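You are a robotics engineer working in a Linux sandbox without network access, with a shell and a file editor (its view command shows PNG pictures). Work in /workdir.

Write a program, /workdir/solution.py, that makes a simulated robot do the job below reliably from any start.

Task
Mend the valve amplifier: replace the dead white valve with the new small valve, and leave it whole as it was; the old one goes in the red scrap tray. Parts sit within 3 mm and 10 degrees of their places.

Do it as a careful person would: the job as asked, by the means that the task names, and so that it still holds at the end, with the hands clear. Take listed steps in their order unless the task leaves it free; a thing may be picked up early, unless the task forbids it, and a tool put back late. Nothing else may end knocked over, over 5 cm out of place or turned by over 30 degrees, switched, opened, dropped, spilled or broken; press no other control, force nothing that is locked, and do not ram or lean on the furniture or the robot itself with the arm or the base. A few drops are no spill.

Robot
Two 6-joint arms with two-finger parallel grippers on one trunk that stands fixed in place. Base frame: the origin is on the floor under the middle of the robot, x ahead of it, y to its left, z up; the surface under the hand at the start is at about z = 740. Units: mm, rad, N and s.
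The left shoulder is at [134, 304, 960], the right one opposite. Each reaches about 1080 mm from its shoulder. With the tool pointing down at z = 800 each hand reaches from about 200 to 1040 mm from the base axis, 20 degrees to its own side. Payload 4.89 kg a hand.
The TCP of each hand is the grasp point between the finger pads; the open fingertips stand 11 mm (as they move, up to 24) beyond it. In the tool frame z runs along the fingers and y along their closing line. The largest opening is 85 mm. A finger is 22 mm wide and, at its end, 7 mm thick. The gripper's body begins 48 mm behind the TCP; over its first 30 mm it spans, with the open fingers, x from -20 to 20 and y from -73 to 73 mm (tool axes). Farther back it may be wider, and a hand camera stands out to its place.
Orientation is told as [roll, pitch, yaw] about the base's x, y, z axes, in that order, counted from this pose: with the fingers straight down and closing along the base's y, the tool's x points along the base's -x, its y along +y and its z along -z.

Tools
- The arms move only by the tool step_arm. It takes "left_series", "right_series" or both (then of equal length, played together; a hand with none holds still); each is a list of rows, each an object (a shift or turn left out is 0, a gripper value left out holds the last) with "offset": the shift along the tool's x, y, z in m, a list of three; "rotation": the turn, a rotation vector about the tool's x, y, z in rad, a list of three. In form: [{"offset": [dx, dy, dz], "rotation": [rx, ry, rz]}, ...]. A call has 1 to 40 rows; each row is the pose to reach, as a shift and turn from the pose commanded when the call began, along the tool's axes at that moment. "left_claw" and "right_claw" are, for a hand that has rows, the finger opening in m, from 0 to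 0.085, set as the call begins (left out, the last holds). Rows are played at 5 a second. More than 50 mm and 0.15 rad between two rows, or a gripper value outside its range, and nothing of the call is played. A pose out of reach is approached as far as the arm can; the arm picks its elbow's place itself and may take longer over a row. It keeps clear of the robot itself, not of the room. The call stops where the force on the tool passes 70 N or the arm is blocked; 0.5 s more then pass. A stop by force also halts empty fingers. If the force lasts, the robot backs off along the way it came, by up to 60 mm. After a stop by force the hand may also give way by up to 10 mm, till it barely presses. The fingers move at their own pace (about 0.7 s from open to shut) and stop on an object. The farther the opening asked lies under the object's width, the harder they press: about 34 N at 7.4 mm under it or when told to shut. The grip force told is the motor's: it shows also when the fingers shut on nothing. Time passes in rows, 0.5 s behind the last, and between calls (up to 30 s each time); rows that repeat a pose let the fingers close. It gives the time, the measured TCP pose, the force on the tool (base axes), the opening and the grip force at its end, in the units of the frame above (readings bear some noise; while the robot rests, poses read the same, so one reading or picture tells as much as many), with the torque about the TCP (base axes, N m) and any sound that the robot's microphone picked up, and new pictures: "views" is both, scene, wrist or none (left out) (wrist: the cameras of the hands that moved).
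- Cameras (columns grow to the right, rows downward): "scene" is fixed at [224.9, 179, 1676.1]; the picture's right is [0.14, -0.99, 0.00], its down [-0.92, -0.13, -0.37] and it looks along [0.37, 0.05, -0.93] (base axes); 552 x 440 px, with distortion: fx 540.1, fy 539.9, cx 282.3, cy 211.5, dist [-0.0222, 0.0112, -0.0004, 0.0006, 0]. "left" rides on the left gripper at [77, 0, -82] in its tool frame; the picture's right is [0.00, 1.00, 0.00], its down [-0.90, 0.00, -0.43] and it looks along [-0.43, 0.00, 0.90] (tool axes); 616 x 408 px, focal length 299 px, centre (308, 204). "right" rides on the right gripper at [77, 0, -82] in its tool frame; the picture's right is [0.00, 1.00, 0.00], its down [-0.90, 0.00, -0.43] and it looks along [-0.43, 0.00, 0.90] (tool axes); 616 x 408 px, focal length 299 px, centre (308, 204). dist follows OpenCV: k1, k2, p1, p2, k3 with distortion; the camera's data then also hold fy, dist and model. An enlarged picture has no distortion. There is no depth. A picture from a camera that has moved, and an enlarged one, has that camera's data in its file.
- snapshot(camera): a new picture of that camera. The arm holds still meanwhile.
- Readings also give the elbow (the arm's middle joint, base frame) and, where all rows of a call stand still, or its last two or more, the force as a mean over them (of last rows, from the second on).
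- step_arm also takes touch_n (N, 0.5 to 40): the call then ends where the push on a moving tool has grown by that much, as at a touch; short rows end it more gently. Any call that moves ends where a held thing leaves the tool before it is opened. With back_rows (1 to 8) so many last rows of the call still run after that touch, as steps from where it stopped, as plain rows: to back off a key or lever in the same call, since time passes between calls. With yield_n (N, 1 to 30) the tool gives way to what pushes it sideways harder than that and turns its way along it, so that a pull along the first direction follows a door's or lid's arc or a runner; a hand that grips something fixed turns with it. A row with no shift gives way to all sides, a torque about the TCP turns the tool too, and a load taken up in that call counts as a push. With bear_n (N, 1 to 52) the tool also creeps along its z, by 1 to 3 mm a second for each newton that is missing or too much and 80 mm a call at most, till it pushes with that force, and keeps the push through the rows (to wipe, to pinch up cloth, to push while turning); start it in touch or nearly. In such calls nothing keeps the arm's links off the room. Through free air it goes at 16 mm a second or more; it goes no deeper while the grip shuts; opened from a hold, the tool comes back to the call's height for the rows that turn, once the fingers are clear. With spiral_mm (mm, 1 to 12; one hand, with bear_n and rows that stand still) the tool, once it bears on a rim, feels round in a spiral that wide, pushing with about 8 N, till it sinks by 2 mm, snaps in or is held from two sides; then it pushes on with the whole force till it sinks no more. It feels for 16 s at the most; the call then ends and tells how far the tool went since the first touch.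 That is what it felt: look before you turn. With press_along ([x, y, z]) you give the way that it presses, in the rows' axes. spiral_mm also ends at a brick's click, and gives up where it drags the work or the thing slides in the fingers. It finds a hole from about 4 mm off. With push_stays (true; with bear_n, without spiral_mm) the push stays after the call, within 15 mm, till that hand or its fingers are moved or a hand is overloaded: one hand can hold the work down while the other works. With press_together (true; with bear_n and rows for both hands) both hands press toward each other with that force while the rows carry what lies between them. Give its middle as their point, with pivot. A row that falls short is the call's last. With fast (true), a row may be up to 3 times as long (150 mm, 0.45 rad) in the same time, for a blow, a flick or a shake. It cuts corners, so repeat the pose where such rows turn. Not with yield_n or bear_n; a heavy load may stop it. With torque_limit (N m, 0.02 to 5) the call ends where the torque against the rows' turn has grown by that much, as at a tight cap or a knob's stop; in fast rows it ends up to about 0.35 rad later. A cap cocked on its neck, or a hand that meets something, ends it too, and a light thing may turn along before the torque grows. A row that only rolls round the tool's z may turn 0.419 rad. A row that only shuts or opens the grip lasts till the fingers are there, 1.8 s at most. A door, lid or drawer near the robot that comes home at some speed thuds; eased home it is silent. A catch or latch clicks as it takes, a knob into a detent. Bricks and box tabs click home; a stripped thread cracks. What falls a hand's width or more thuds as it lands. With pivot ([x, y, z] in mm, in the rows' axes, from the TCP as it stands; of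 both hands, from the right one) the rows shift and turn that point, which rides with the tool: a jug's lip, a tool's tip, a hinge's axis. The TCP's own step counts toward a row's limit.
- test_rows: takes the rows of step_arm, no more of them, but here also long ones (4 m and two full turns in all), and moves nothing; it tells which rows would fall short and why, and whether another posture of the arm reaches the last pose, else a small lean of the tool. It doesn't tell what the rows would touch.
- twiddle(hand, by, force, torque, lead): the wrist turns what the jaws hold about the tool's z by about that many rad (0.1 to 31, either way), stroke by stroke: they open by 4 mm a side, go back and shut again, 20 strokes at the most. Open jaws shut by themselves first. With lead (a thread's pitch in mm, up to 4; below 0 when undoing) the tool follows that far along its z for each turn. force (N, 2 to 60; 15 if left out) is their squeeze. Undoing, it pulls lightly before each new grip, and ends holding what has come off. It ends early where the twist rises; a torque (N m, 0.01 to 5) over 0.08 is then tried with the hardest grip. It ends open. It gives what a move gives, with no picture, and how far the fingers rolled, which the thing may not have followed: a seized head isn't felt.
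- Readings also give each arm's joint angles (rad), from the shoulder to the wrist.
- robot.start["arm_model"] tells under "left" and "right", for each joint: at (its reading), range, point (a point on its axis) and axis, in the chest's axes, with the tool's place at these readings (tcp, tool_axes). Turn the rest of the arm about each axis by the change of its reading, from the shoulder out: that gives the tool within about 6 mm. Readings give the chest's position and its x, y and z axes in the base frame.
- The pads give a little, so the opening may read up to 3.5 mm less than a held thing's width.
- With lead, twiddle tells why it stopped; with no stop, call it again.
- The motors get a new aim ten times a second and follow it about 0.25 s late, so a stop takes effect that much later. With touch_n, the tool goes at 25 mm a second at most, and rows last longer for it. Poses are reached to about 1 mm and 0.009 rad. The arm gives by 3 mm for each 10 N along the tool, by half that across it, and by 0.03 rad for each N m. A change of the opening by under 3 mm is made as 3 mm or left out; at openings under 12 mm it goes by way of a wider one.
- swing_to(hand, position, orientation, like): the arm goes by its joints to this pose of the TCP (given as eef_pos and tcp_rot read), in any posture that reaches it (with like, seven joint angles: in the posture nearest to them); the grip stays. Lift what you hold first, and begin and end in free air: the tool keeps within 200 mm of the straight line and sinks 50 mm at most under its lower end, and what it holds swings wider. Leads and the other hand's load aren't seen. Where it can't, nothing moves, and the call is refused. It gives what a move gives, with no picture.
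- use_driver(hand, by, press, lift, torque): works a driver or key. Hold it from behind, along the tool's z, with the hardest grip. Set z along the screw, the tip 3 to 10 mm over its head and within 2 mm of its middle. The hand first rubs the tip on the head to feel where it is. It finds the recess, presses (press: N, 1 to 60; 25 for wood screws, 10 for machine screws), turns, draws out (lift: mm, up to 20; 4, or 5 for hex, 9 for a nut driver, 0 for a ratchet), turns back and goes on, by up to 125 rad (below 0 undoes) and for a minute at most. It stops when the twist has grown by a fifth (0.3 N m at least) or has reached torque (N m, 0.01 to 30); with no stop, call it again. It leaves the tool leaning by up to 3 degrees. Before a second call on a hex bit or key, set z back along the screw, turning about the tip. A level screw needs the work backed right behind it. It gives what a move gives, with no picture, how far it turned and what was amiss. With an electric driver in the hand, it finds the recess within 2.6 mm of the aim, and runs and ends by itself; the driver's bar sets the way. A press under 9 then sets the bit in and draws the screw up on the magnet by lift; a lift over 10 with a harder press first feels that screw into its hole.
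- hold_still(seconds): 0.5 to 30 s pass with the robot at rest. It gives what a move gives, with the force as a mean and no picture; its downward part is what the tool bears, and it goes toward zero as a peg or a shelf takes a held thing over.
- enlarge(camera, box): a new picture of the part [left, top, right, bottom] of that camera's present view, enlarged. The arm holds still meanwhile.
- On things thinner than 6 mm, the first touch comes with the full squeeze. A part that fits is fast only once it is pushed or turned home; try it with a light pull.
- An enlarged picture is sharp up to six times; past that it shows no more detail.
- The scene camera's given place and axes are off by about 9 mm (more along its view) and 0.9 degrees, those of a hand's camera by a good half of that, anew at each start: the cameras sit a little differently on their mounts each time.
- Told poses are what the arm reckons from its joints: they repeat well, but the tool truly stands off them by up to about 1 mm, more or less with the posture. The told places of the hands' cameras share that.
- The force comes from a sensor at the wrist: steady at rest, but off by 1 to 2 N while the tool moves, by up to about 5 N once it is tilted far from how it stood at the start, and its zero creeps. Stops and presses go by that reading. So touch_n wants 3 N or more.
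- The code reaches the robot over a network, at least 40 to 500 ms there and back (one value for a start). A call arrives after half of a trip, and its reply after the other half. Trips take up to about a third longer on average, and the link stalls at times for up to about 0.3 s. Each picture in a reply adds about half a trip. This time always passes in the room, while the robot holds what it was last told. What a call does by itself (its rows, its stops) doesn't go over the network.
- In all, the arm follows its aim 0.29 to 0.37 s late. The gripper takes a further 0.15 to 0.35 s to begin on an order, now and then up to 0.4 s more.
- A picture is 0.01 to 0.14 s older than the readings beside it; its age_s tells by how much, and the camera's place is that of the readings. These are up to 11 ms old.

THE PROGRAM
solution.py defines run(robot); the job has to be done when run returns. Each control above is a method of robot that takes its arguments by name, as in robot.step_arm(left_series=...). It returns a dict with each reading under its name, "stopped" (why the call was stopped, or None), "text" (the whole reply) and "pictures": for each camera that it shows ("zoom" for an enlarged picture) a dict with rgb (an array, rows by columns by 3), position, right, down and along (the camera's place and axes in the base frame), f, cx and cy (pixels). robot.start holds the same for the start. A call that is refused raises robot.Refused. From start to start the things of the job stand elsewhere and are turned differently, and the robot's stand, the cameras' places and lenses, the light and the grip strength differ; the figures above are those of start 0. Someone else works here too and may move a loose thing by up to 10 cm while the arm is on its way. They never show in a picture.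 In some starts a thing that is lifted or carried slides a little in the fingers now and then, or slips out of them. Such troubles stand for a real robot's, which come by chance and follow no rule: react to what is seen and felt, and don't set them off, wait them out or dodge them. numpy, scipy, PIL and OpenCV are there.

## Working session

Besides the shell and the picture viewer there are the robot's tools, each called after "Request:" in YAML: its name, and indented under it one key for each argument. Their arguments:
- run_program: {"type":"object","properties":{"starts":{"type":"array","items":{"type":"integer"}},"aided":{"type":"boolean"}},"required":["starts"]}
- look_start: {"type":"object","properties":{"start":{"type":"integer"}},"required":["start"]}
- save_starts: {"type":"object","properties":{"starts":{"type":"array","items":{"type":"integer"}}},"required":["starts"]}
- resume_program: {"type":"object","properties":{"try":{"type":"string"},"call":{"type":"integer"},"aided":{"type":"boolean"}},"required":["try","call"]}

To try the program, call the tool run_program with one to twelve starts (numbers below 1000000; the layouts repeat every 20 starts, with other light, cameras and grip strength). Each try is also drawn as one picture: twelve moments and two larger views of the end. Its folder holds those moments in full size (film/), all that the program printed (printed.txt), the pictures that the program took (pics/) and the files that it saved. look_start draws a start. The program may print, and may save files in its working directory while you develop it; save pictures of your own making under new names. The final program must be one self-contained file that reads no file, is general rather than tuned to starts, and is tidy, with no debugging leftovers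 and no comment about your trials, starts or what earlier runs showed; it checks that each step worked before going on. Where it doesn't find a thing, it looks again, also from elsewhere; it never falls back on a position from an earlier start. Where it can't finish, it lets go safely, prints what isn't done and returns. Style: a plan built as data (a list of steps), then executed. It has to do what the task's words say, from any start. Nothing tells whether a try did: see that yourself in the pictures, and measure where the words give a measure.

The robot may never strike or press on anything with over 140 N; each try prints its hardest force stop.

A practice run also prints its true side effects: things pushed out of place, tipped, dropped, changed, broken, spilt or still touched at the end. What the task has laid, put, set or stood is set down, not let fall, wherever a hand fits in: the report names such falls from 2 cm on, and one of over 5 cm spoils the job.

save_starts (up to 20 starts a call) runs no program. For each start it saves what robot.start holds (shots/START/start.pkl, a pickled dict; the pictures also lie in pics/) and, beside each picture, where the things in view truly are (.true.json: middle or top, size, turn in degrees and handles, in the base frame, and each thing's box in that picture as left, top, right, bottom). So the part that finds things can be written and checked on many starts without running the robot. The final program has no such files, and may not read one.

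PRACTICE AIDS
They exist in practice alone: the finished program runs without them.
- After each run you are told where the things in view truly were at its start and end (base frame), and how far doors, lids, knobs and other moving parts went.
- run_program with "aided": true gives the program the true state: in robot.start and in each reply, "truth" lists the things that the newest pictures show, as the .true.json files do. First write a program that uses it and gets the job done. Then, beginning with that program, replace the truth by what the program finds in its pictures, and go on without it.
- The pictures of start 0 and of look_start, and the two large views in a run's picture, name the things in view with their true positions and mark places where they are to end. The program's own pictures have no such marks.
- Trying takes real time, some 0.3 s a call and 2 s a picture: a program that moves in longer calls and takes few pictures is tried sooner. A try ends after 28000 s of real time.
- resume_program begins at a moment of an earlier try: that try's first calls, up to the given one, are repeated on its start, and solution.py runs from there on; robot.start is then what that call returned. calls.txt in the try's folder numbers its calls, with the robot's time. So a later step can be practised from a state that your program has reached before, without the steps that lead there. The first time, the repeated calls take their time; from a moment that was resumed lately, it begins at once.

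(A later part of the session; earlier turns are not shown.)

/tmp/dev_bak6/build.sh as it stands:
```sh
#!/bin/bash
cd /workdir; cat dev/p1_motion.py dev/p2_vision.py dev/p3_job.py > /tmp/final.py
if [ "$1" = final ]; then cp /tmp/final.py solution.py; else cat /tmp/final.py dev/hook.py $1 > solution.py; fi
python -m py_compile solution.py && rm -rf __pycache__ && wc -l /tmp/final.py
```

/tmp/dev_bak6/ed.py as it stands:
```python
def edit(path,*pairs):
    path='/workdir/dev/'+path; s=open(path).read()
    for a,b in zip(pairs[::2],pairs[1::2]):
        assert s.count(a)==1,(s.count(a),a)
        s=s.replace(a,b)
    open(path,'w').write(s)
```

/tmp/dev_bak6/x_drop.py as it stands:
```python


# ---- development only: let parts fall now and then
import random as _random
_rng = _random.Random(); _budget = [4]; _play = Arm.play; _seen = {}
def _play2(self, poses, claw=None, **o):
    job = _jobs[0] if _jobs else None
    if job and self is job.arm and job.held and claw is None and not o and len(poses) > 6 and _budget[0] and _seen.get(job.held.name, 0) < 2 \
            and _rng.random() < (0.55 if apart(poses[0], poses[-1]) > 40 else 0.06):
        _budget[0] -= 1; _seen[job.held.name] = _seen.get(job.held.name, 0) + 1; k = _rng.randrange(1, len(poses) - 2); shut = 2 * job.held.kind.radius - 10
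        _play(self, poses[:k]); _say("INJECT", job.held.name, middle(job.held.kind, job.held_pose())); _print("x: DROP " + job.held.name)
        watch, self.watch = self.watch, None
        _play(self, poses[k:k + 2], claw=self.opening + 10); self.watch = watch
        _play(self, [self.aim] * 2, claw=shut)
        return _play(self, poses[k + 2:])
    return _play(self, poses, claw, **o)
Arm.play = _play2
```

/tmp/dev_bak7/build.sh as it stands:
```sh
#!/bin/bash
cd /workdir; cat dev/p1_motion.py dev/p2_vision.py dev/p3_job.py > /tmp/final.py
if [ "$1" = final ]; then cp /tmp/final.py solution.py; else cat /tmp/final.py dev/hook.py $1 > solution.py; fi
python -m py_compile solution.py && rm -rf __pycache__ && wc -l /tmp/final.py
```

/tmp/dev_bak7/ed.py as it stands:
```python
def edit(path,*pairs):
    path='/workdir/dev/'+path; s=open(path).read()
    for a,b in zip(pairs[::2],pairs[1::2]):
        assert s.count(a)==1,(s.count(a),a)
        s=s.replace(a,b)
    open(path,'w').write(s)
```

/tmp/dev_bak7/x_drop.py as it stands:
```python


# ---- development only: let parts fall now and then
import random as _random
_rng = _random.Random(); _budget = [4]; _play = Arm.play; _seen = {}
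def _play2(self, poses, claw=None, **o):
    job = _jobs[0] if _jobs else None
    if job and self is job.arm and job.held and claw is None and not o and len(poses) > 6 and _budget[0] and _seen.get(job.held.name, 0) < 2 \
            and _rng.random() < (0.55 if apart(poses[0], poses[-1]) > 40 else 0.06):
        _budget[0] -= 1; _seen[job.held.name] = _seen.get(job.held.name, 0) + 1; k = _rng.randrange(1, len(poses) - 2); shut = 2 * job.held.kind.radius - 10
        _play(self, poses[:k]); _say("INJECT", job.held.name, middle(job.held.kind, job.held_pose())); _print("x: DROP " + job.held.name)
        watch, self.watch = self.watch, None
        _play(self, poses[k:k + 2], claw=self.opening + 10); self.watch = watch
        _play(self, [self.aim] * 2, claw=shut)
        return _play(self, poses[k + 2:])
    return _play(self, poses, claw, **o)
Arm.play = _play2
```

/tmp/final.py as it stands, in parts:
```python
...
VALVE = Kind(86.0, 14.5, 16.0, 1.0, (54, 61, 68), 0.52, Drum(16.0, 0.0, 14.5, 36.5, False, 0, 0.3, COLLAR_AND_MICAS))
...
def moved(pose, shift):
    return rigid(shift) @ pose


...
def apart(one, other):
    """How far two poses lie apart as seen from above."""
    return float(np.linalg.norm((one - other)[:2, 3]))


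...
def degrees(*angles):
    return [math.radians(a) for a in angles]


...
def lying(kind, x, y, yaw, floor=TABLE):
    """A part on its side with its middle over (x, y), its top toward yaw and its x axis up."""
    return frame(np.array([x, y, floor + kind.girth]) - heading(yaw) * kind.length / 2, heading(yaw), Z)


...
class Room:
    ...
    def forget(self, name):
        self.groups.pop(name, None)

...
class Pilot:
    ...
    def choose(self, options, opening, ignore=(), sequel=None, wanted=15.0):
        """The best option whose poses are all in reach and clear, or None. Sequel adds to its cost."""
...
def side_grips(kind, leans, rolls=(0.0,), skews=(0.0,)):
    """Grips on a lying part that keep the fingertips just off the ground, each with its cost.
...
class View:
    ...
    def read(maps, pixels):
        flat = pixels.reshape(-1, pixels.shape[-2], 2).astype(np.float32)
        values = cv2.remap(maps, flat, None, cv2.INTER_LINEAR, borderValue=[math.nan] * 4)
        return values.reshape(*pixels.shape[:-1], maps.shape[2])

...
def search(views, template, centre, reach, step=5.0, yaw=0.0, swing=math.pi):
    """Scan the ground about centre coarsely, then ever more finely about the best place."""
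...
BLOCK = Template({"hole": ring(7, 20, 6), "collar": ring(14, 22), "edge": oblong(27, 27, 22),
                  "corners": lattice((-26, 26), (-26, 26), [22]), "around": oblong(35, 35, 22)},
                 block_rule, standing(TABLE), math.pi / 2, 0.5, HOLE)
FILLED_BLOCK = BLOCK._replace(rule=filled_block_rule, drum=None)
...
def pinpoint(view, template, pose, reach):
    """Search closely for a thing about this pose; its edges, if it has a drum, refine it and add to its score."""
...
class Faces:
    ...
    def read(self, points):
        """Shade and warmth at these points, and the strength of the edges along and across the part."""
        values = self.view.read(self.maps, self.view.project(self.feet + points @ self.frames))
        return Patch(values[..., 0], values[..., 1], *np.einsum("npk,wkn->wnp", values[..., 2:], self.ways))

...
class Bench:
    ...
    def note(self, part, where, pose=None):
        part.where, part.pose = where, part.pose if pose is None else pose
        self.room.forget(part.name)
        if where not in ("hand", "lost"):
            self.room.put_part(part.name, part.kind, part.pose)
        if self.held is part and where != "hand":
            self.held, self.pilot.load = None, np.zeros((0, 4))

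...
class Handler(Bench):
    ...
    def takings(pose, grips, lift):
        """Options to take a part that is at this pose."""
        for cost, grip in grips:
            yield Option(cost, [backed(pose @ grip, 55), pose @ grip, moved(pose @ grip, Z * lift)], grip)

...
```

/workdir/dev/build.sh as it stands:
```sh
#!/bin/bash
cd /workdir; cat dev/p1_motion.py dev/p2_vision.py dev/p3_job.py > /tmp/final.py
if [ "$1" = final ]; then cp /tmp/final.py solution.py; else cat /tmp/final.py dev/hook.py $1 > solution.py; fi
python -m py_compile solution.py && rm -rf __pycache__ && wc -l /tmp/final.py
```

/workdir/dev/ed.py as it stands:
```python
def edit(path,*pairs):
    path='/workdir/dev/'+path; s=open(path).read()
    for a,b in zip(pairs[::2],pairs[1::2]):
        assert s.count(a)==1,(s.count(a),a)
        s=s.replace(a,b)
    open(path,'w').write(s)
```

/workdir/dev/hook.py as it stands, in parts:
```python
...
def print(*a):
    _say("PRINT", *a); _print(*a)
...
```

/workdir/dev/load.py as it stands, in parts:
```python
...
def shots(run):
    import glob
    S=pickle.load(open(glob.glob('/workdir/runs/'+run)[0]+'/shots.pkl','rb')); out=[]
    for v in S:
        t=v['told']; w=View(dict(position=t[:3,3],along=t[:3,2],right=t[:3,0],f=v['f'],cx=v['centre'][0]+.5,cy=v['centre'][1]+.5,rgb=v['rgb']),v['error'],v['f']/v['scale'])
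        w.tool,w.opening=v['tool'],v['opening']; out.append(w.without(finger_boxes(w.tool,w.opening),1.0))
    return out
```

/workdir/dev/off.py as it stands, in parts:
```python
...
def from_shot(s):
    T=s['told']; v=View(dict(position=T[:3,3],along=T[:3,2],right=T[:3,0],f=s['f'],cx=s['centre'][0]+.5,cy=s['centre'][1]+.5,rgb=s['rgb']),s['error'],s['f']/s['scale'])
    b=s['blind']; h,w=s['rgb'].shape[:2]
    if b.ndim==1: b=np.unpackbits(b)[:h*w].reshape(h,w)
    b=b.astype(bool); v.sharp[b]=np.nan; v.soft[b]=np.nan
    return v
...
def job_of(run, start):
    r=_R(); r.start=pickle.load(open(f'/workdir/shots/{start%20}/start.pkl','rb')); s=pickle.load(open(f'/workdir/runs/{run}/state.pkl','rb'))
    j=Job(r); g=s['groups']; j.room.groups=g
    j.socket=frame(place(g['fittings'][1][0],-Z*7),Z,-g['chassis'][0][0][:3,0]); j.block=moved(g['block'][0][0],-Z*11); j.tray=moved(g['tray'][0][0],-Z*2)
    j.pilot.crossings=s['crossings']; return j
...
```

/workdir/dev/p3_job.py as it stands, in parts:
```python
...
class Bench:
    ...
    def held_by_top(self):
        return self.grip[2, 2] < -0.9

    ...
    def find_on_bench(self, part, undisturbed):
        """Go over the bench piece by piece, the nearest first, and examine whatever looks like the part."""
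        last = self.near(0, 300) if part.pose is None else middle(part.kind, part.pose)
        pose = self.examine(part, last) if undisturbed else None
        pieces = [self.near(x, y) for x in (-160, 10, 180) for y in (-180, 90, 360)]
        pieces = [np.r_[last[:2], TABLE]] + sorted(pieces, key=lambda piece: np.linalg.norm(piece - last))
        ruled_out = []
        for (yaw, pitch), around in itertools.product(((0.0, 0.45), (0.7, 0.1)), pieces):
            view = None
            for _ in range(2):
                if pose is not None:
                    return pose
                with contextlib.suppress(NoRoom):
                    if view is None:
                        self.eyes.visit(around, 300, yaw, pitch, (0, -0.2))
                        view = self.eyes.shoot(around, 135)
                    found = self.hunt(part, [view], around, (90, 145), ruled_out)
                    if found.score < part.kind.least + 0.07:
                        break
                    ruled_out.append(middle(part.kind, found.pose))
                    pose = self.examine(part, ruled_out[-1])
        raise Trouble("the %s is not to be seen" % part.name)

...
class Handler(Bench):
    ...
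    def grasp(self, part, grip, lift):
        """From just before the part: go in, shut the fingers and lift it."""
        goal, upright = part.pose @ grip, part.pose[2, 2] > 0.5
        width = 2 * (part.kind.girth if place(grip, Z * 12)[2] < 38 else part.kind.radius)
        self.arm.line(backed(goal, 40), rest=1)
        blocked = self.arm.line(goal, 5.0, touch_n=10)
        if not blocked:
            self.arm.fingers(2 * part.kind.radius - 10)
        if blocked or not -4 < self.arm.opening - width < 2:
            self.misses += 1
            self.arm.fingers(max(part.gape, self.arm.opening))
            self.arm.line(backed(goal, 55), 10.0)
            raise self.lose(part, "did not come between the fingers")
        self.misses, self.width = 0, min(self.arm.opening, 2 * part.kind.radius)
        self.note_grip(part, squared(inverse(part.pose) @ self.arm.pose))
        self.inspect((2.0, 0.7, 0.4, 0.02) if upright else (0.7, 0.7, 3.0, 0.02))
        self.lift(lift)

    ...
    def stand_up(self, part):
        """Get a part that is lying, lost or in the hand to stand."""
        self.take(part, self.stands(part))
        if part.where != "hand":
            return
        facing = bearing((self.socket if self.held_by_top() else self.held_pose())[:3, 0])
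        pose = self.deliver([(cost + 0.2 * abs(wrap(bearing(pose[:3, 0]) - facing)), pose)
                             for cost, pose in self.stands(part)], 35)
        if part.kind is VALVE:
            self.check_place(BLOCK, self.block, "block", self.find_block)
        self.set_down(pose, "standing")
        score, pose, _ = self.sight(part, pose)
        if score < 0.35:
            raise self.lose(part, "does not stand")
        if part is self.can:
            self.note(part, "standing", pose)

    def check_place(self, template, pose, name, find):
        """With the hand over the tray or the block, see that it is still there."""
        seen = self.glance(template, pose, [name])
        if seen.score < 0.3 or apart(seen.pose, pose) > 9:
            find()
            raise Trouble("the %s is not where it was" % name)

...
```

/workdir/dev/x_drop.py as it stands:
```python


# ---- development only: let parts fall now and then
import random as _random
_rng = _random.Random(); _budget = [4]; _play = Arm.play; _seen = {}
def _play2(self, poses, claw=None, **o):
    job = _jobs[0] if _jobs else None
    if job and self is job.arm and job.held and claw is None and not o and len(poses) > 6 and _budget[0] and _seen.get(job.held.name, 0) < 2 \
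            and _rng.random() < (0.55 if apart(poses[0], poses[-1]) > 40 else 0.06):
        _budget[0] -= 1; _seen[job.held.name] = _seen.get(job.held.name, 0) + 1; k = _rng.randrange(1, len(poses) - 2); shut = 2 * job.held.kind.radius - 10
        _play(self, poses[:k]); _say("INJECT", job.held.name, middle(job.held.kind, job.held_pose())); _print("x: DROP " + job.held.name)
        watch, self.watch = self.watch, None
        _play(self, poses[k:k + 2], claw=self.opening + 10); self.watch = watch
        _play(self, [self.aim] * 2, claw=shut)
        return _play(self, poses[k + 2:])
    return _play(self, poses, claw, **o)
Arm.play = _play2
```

View /workdir/pics/m.png

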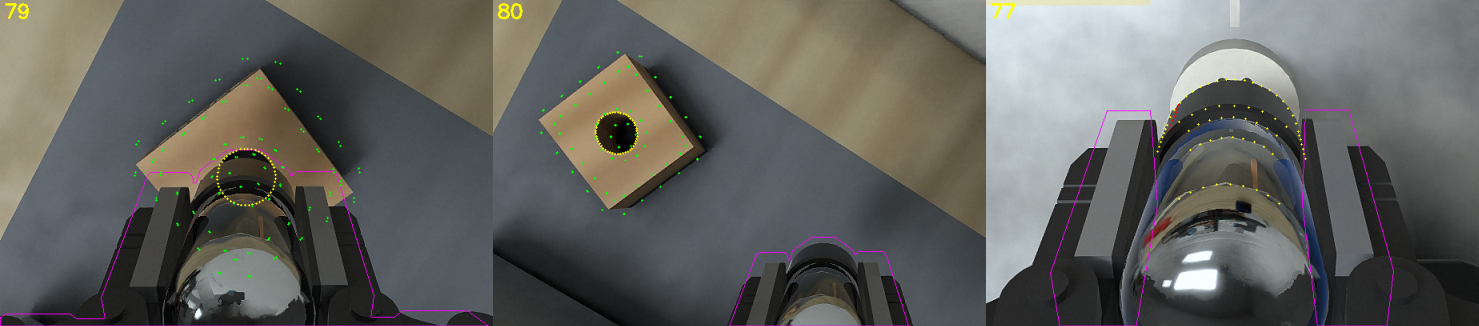

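```bash
cd /workdir; cat > /tmp/t34.py <<'E'
exec(open('/workdir/dev/off.py').read())
import re,warnings; warnings.simplefilter('ignore')
for run in ('038_start294','034_start251'):
    S=pickle.load(open(f'/workdir/runs/{run}/shots.pkl','rb')); j=job_of(run,int(run[-3:]))
    for l in open(f'/workdir/runs/{run}/log.txt'):
        m=re.search(r'pinpoint (\d+) hole (\S+) \[(.*)\]',l)
        if m and S[int(m.group(1))]['opening']<40:
            s=S[int(m.group(1))]; v=from_shot(s)
            if s['tool'][2,2]<-.9 and apart(s['tool'],j.block)<20:
                out=[]
                for d in ((0,0,0),(20,0,0),(0,-20,0),(-40,30,0),(70,0,0)):
                    P=moved(j.block,d); f=pinpoint(v,FILLED_BLOCK,P,12.0); out.append('%.2f/%.0f'%(f.score,apart(f.pose,P)))
                print(run,m.group(1),m.group(2),out)
E
python /tmp/t34.py; cat > /tmp/t35.py <<'E'
exec(open('/workdir/dev/off.py').read())
j=job_of('038_start289',289); j.room.forget('new valve'); j.room.forget('unseen')
for x in (220,260,300):
  for y in (0,200,400,550):
    row=[]
    for yaw in (0,1,2,3):
        j.note(j.new,'lying',lying(VALVE,x,y,yaw))
        b=j.pilot.choose(j.takings(j.new.pose,side_grips(VALVE,degrees(0,12,-12,24,-24,36,-36,46,-46),degrees(0,8,-8)),40),48,('new valve',))
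        row.append(b and round(b.cost,1))
    print(x,y,row)
E
python /tmp/t35.py
```

```text
038_start294 79 0.18 ['0.72/4', '0.71/17', '0.60/17', '0.35/7', '-0.19/23']
038_start294 84 0.18 ['0.73/4', '0.72/17', '0.65/16', '0.35/10', '-0.10/21']
038_start294 89 0.18 ['0.73/3', '0.71/17', '0.66/16', '0.36/7', '-0.13/21']
038_start294 102 0.18 ['0.73/4', '0.66/14', '0.64/18', '0.33/9', '-0.18/20']
038_start294 107 0.18 ['0.73/4', '0.70/17', '0.61/17', '0.33/6', '-0.25/16']
038_start294 112 0.18 ['0.73/4', '0.71/17', '0.65/18', '0.34/9', '-0.22/20']
034_start251 55 0.84 ['0.70/2', '0.60/6', '0.54/17', '0.29/14', '0.27/15']
220 0 [np.float64(0.3), np.float64(0.4), np.float64(1.0), np.float64(0.4)]
220 200 [np.float64(0.3), np.float64(0.6), np.float64(0.9), np.float64(0.4)]
220 400 [np.float64(0.5), np.float64(1.3), np.float64(1.1), np.float64(0.9)]
220 550 [np.float64(0.9), None, None, np.float64(0.7)]
260 0 [np.float64(0.1), np.float64(0.2), np.float64(0.3), np.float64(0.2)]
260 200 [np.float64(0.1), np.float64(0.2), np.float64(0.3), np.float64(0.2)]
260 400 [np.float64(0.5), np.float64(0.5), np.float64(0.9), np.float64(0.7)]
260 550 [np.float64(0.7), np.float64(1.6), np.float64(1.8), np.float64(1.1)]
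300 0 [np.float64(0.1), np.float64(0.2), np.float64(0.3), np.float64(0.2)]
300 200 [np.float64(0.1), np.float64(0.2), np.float64(0.3), np.float64(0.2)]
300 400 [np.float64(0.3), np.float64(0.3), np.float64(0.7), np.float64(0.5)]
300 550 [np.float64(0.1), np.float64(0.1), np.float64(0.8), np.float64(0.9)]
```

View /workdir/runs/038_start289/film.png

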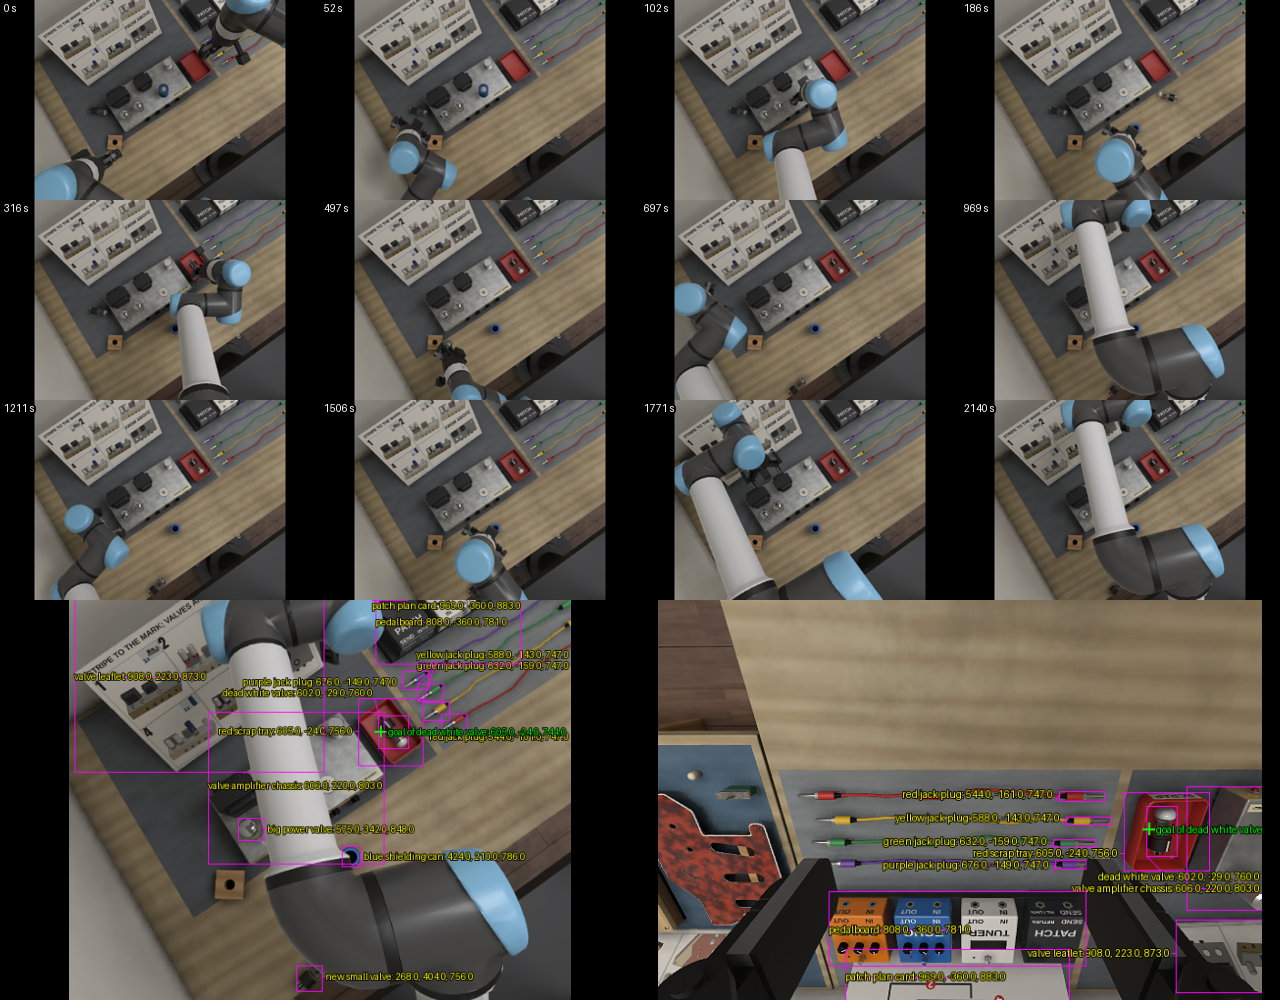

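```bash
cd /workdir; python - <<'E'
import glob,re
sc={'hole':[],'floor':[]}
for f in sorted(glob.glob('runs/0[23]*/log.txt')):
    if f<'runs/028': continue
    L=open(f).read().split('\n'); 
    for i,l in enumerate(L):
        m=re.search(r'pinpoint (\d+) (hole|floor) (\S+)',l)
        if m:
            j=i-1
            while re.search(r'search \[|align %s '%m.group(1),L[j]): j-=1
            if ' held ' in L[j]: sc[m.group(2)].append((float(m.group(3)),f[5:17],m.group(1)))
for k,v in sc.items(): print(k,len(v),sorted(v)[:14])
E
```

```text
hole 71 [(0.03, '035_start264', '72'), (0.05, '035_start264', '75'), (0.18, '038_start294', '102'), (0.18, '038_start294', '107'), (0.18, '038_start294', '112'), (0.18, '038_start294', '79'), (0.18, '038_start294', '84'), (0.18, '038_start294', '89'), (0.84, '034_start251', '55'), (0.84, '037_start287', '35'), (0.86, '033_start237', '36'), (0.92, '036_start274', '38'), (0.93, '037_start275', '42'), (0.94, '028_start222', '45')]
floor 64 [(0.55, '038_start291', '40'), (0.57, '031_start233', '24'), (0.57, '033_start234', '26'), (0.57, '035_start260', '23'), (0.58, '029_start214', '42'), (0.58, '033_start244', '25'), (0.59, '028_start219', '28'), (0.59, '028_start221', '23'), (0.59, '028_start222', '26'), (0.59, '028_start223', '26'), (0.59, '033_start236', '23'), (0.59, '033_start237', '24'), (0.59, '034_start248', '25'), (0.59, '034_start249', '23')]
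```

```bash
cd /workdir; cat > /tmp/e4.py <<'E'
import sys; sys.path.insert(0,'/workdir/dev')
from ed import edit
edit('p3_job.py','''            self.check_place(BLOCK, self.block, "block", self.find_block)
''','''            self.check_place(FILLED_BLOCK if self.held_by_top() else BLOCK, self.block, "block", self.find_block)
''','if seen.score < 0.3 or apart','if seen.score < 0.42 or apart',
'for x in (-160, 10, 180) for y','for x in (-250, -105, 40, 185) for y')
E
python /tmp/e4.py; awk 'length>120' dev/p*.py; W=150 dev/lg 038_start292 30 75 | grep -v "reach cost\|held\|align" | head -60
```

```text
31 hunt [14] 0.86 mid [499.6 338. 750.7] [-14. 99. 4.] w 0.45
37 hunt [15, 16, 17] 0.89 mid [500.5 334.7 756.6] [-17. 98. -7.] w 0.35
37 note new valve lying mid [500.2 335.6 756.5] z[-18. 98. -2.]
37 STEP take the can off and stand it aside
39 note can socket mid [626. 165.5 840.6] z[0. 0. 100.]
44 arm 14 {} [625.7, 165.3, 962.5] [0, 0.002, -0.002] F [0.1, 0.5, -0.7] o 40.4 pop
44 truth can [625, 165, 941] -90.0 0
46 truth can [524, 195, 941] -90.0 0
46 INJECT can [526.2 195.1 941.4]
47 arm 2 {'left_claw': 0.0504} [475, 210, 962.3] [-0.002, 0, -0.002] F [0.8, 0, -0.7] o 50.8 thud
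47 truth can [497, 160, 766] 2.0 95
48 truth can [496, 158, 761] -16.0 90
48 note can lost mid [475.5 210. 941.3] z[0. 0. 100.]
49 PRINT take the can off and stand it aside: the can has slipped out of the fingers
49 STEP take the can off and stand it aside
49 note can lost mid [475.5 210. 941.3] z[0. 0. 100.]
51 hunt [21] 1.00 mid [496.5 156.9 756.1] [27. 96. 0.] w -0.34
57 hunt [22, 23, 24] 0.99 mid [497.6 158.8 762.2] [27. 96. 2.] w -0.23
57 note can lying mid [497.8 159.4 761.4] z[27. 96. 3.]
57 note can lost mid [497.8 159.4 761.4] z[27. 96. 3.]
63 hunt [25, 26, 27] 0.99 mid [498.1 158.8 761.4] [-28. -96. 1.] w -0.21
63 note can lying mid [497.8 158.7 761.4] z[-27. -96. -1.]
68 truth can [497, 158, 761] -16.0 90
69 truth can [494, 159, 761] -16.0 90
70 note can lost mid [497.8 158.7 761.4] z[-27. -96. -1.]
70 PRINT take the can off and stand it aside: the can did not come between the fingers
70 STEP take the can off and stand it aside
70 note can lost mid [497.8 158.7 761.4] z[-27. -96. -1.]
72 hunt [29] 1.00 mid [494. 159.6 758.9] [31. 93. 21.] w -0.32
```

```bash
cd /workdir; grep -h "^\[ 6[4-9]\|^\[ 70" runs/038_start292/log.txt | cut -c1-230; echo; for s in 292 291; do grep -B7 "did not come between" runs/038_start$s/log.txt | grep "arm " | cut -c1-210; done; grep -A22 "INJECT" runs/038_start292/log.txt | tail -24 | cut -c1-170
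```

```text
[ 64 150.5]   arm 16 {'left_claw': 0.057} [484.5, 110.7, 809.1] [-0.004, 0.707, -1.844] F [2.2, -1.7, 0.0] o 57.2  
[ 64 150.5]  reach cost 0.56 [484.1 110.4 809.4] z[ 18  63 -76] x[21 73 65] cpu 1.1
[ 65 150.5]   align 28 0.93 [509.7 202.2 762.4] z[-27 -96  -1] x[  0  -1 100]
[ 65 150.5]   align 28 0.93 [509.7 202.1 762.8] z[-27 -96  -1] x[  0  -1 100]
[ 66 151.8]   arm 2 {} [486.6, 120.3, 798.2] [-0.004, 0.705, -1.853] F [2.2, -1.8, -0.2] o 57.2  
[ 67 154.1]   arm 8 {'touch_n': 10} [494.0, 144.4, 767.9] [-0.003, 0.707, -1.854] F [2.0, -1.8, 0.0] o 57.2  
[ 68 155.8]   arm 3 {'left_claw': 0.03} [494.0, 144.6, 767.7] [0.0, 0.714, -1.852] F [2.0, -1.7, -0.1] o 42.0  
[ 68 155.8]    truth blue shielding can [497.0, 158.0, 761.0] -16.0 90
[ 69 157.4]   arm 3 {'left_claw': 0.057} [494.0, 144.6, 767.7] [0.0, 0.714, -1.852] F [2.2, -1.7, -0.2] o 57.6  
[ 69 157.4]    truth blue shielding can [494.0, 159.0, 761.0] -16.0 90
[ 70 159.3]   arm 6 {} [483.6, 110.7, 809.1] [0.0, 0.707, -1.846] F [1.8, -1.5, -0.7] o 57.6  
[ 70 159.3]  note can lost mid [497.8 158.7 761.4] z[-27. -96.  -1.]
[ 70 159.3] PRINT take the can off and stand it aside: the can did not come between the fingers
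[ 70 159.3] STEP take the can off and stand it aside
[ 70 159.3]  note can lost mid [497.8 158.7 761.4] z[-27. -96.  -1.]

[ 67 154.1]   arm 8 {'touch_n': 10} [494.0, 144.4, 767.9] [-0.003, 0.707, -1.854] F [2.0, -1.8, 0.0] o 57.2  
[ 68 155.8]   arm 3 {'left_claw': 0.03} [494.0, 144.6, 767.7] [0.0, 0.714, -1.852] F [2.0, -1.7, -0.1] o 42.0  
[ 69 157.4]   arm 3 {'left_claw': 0.057} [494.0, 144.6, 767.7] [0.0, 0.714, -1.852] F [2.2, -1.7, -0.2] o 57.6  
[ 70 159.3]   arm 6 {} [483.6, 110.7, 809.1] [0.0, 0.707, -1.846] F [1.8, -1.5, -0.7] o 57.6  
[ 88 205.4]   arm 9 {'touch_n': 10} [499.7, 179.4, 771.2] [-0.199, 0.782, 1.15] F [-0.7, 1.3, 0.0] o 57.2  
[ 89 207.2]   arm 3 {'left_claw': 0.03} [499.1, 178.9, 771.3] [-0.199, 0.782, 1.15] F [-0.6, 1.1, 0.2] o 42.0  
[ 90 208.9]   arm 3 {'left_claw': 0.057} [499.1, 178.9, 771.3] [-0.199, 0.782, 1.15] F [-0.8, 1.2, 0.1] o 56.8  
[ 91 210.8]   arm 6 {} [504.9, 217.9, 810.1] [-0.199, 0.782, 1.15] F [-0.7, 1.0, 0.3] o 56.8  
[281 663.1]   arm 2 {} [618.6, 147.0, 848.0] [-0.003, 0.0, 0.0] F [0.6, -0.2, 0.5] o 57.2  
[282 665.5]   arm 8 {'touch_n': 10} [619.1, 147.4, 808.6] [-0.003, 0.0, 0.0] F [0.8, -0.2, 0.1] o 57.2  
[283 667.3]   arm 3 {'left_claw': 0.03} [619.0, 147.4, 808.5] [0.002, -0.005, -0.009] F [0.7, -0.1, 0.6] o 42.0  
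[284 669.0]   arm 3 {'left_claw': 0.057} [619.0, 147.4, 808.5] [0.002, -0.005, -0.009] F [0.5, -0.2, 0.4] o 57.6  
[285 671.0]   arm 6 {} [619.3, 147.6, 863.2] [0.002, 0.001, 0.0] F [0.8, -0.4, -0.1] o 57.6  
[296 694.4]   arm 2 {} [619.4, 147.8, 848.0] [0.002, 0.005, 0.0] F [0.4, -0.8, 0.2] o 57.2  
[297 696.8]   arm 8 {'touch_n': 10} [619.1, 148.0, 808.4] [0.002, -0.007, 0.0] F [0.9, -0.1, 0.5] o 57.2  
[298 698.5]   arm 3 {'left_claw': 0.03} [619.1, 148.0, 808.4] [0.002, -0.007, 0.0] F [0.7, -0.2, 0.3] o 42.0  
[299 700.3]   arm 3 {'left_claw': 0.057} [619.1, 148.0, 808.4] [0.002, -0.007, 0.002] F [1.0, -0.3, 0.4] o 57.6  
[300 702.3]   arm 6 {} [618.9, 148.0, 863.1] [0.002, 0.004, -0.008] F [0.6, -0.7, -0.1] o 57.6  
--
[114 293.0] INJECT can [459.3 349.3 881.8]
[115 294.1]   arm 2 {'left_claw': 0.0512} [456.1, 335.8, 890.4] [0.531, 0.483, -1.217] F [2.5, -1.7, -0.6] o 51.2  thud
[115 294.1]    truth new small valve [554.0, 342.0, 756.0] -3.0 92
[115 294.1]    truth blue shielding can [345.0, 341.0, 761.0] -149.0 90
[116 295.8]   arm 2 {'left_claw': 0.03} [456.1, 335.8, 890.1] [0.531, 0.483, -1.217] F [2.7, -1.4, -0.5] o 30.0  thud
[116 295.8]    truth new small valve [557.0, 343.0, 756.0] -133.0 92
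[116 295.8]    truth blue shielding can [821.0, 572.0, 25.0] -92.0 96
[116 295.8]  note can lost mid [459.1 349.  881.3] z[  2. -99.  14.]
[117 297.4]   arm 2 {'left_claw': 0.057} [455.7, 335.4, 940.0] [0.531, 0.483, -1.217] F [2.8, -1.6, -1.1] o 57.2  
[117 297.4]    truth blue shielding can [815.0, 465.0, 21.0] 90.0 90
[117 297.4] PRINT take the can off and stand it aside: the can has slipped out of the fingers
[117 297.4] STEP take the can off and stand it aside
[117 297.4]  note can lost mid [459.1 349.  881.3] z[  2. -99.  14.]
[118 301.6]   arm 17 {'left_claw': 0.085} [553.3, 348.5, 925.9] [0.002, 0.45, 0.003] F [-0.6, 0.4, 0.2] o 85.2  
[118 301.6]    truth blue shielding can [815.0, 454.0, 21.0] -90.0 90
[118 301.6]  reach cost 0.11 [552.9 348.5 926.2] z[-43   0 -90] x[-90   0  43] cpu 0.1
[119 301.6]   hunt [47] 0.35 mid [560.9 404.3 854.5] [ -9. -55.  83.] w 0.40
[120 305.2]   arm 5 {'left_claw': 0.085} [559.7, 254.6, 926.6] [0.002, 0.45, 0.003] F [-0.4, 0.1, 0.9] o 85.2  
[120 305.2]  reach cost 0.02 [559.6 254.9 926.2] z[-43   0 -90] x[-90   0  43] cpu 0.0
[121 305.2]   hunt [48] 0.33 mid [566.1 388.6 821.2] [ -7. -69.  72.] w -0.02
[122 310.3]   arm 8 {'left_claw': 0.085} [557.9, 483.7, 922.3] [0.197, 0.451, 0.0] F [0.1, -0.2, 0.6] o 85.2  
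[122 310.3]  reach cost 0.43 [557.7 483.5 922.3] z[-43  20 -88] x[-90   0  43] cpu 0.0
[123 310.3]   hunt [49] 0.33 mid [569.1 493.9 788.4] [-6. 75. 66.] w -0.03
```

```bash
cd /workdir; cat > /tmp/e5.py <<'E'
import sys; sys.path.insert(0,'/workdir/dev')
from ed import edit
edit('p3_job.py','if blocked or not -4 < self.arm.opening - width < 2:','if blocked or not 0.88 < self.arm.opening / width < 1.075:')
E
python /tmp/e5.py; cat runs/0[23]*/log.txt | grep "arm 3 {'left_claw': 0.0\(3\|19\)}" | sed "s/.*claw': \([0-9.]*\)}.* o \([0-9.]*\).*/\1 \2/" | awk '{print $1, int($2*2)/2}' | sort | uniq -c | awk '{printf "%s:%s x%s  ",$2,$3,$1}'; echo; for s in 291 297; do grep -B14 "PRINT put the can back on: the can has slipped" runs/038_start$s/log.txt | head -16| cut -c1-170; echo; done
```

```text
0.019:19 x12  0.019:19.5 x3  0.019:27.5 x5  0.019:28 x150  0.019:28.5 x284  0.019:29 x11  0.019:29.5 x2  0.019:31.5 x3  0.019:32 x2  0.019:33 x1  0.019:33.5 x2  0.019:35 x1  0.019:35.5 x1  0.019:36 x1  0.019:37.5 x1  0.03:30 x1  0.03:40 x119  0.03:40.5 x72  0.03:41 x17  0.03:41.5 x20  0.03:42 x7  0.03:46 x1  
[194 459.9]   arm 3 {'left_claw': 0.03} [574.7, 160.1, 807.0] [0.0, -0.001, -0.007] F [0.2, 0.0, 0.0] o 40.8  
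[194 459.9]  held can in tool [ 0.1  0.  67.8] z[   0    0 -100] x[100  -1   0]
[195 459.9]   align 76 0.99 [574.7 160.3 739.6] z[  1   0 100] x[-100    0    1]
[195 459.9]  held can in tool [ 0.   0.2 67.4] z[  -2    0 -100] x[100  -1  -2]
[196 462.9]   arm 9 {} [574.9, 160.7, 836.8] [0.002, -0.001, -0.007] F [0.6, -0.4, -1.0] o 40.8  
[196 462.9]    truth blue shielding can [575.0, 160.0, 816.0] -90.0 0
[197 462.9]   align 77 0.94 [574.6 160.8 770. ] z[  1   0 100] x[-100    0    1]
[197 462.9]   align 77 0.94 [574.6 160.8 770. ] z[  1   0 100] x[-100    0    1]
[197 462.9]  held can in tool [ 0.4  0.  66.8] z[  -1    0 -100] x[100  -1  -1]
[198 465.8]   arm 5 {} [574.9, 161.0, 966.8] [0.0, -0.003, -0.007] F [0.1, 0.0, -0.1] o 30.0 stopped in row 5 (left hand): the held thing left the tool; the commanded pos
[198 465.8]    truth blue shielding can [595.0, 93.0, 774.0] -152.0 87
[198 465.8]  note can lost mid [575. 161. 946.] z[  1.  -0. 100.]
[199 467.0]   arm 2 {'left_claw': 0.057} [575.1, 160.9, 1016.5] [0.0, -0.003, -0.007] F [0.7, 0.1, -0.7] o 57.2  
[199 467.0]    truth blue shielding can [593.0, 99.0, 761.0] -161.0 90
[199 467.0] PRINT put the can back on: the can has slipped out of the fingers
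--

[261 616.7]  held can in tool [42.3 -0.  43. ] z[-77   0 -64] x[ 64   0 -77]
[262 616.7]   align 100 0.93 [574.8 162.3 741.6] z[ -1   3 100] x[-50  87  -3]
[262 616.7]  held can in tool [41.5  0.5 42.8] z[-75   0 -66] x[ 66   0 -75]
[263 619.5]   arm 8 {} [570.9, 167.6, 825.6] [-0.005, -0.873, -1.047] F [0.8, -2.2, -2.1] o 40.8  
[263 619.5]    truth blue shielding can [574.0, 164.0, 811.0] -34.0 180
[264 619.5]   align 101 0.94 [573.9 162.7 767. ] z[ -2   4 100] x[-50  87  -5]
[264 619.5]   align 101 0.96 [574.1 162.4 766.9] z[ -2   5 100] x[-50  86  -5]
[264 619.5]  held can in tool [41.2  0.4 42. ] z[-74   0 -68] x[ 68   0 -74]
[264 619.5]  held can in tool [-26.5   0.4 -20.3] z[74  0 68] x[ 68   0 -74]
[265 627.2]   arm 21 {} [556.7, 302.2, 820.6] [-0.005, 0.742, 0.523] F [-0.7, 2.3, 0.6] o 30.0 stopped in row 20 (left hand): the held thing left the tool; the commanded 
[265 627.2]    truth blue shielding can [588.0, 207.0, 761.0] -73.0 90
[265 627.2]  note can lost mid [545.5 296.1 817.5] z[-86. -50.  -0.]
[266 629.0]   arm 2 {'left_claw': 0.057} [557.0, 302.1, 870.8] [-0.003, 0.742, 0.523] F [-0.7, 2.0, 0.7] o 57.2  
[266 629.0]    truth blue shielding can [614.0, 119.0, 761.0] 107.0 90
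[266 629.0] PRINT put the can back on: the can has slipped out of the fingers
```

```bash
cd /workdir; python - <<'E'
import glob,re,numpy as np
n=0
for f in sorted(glob.glob('runs/0*/log.txt')):
    T=open(f).read()
    if 'INJECT' in T or 'truth' not in T: continue
    n+=1; last={}; held=None; slip=False
    for l in T.split('\n'):
        m=re.search(r' held (new|dead|can)',l)
        if m: held={'can':'blue'}.get(m.group(1),m.group(1))
        if re.search(r' note (new|dead|can)',l): held=None
        if 'slipped' in l or 'left the tool' in l: slip=True
        m=re.search(r'truth (\w+ \w+).*\[(.*)\] (\S+)',l)
        if m:
            k=m.group(1); p=np.array(m.group(2).split(','),float)
            if k in last and np.linalg.norm(p-last[k])>14 and k.split()[0]!=held and not slip: print(f[5:17],l[:11],k,last[k],p)
            last[k]=p
print(n)
E
W=200 dev/mk 0-9 10-19
```

```text
85
```

```bash
cd /workdir; dev/build.sh dev/x_drop.py; rm -rf /tmp/dev_bak8; cp -r dev /tmp/dev_bak8
```

```text
1863 /tmp/final.py
```

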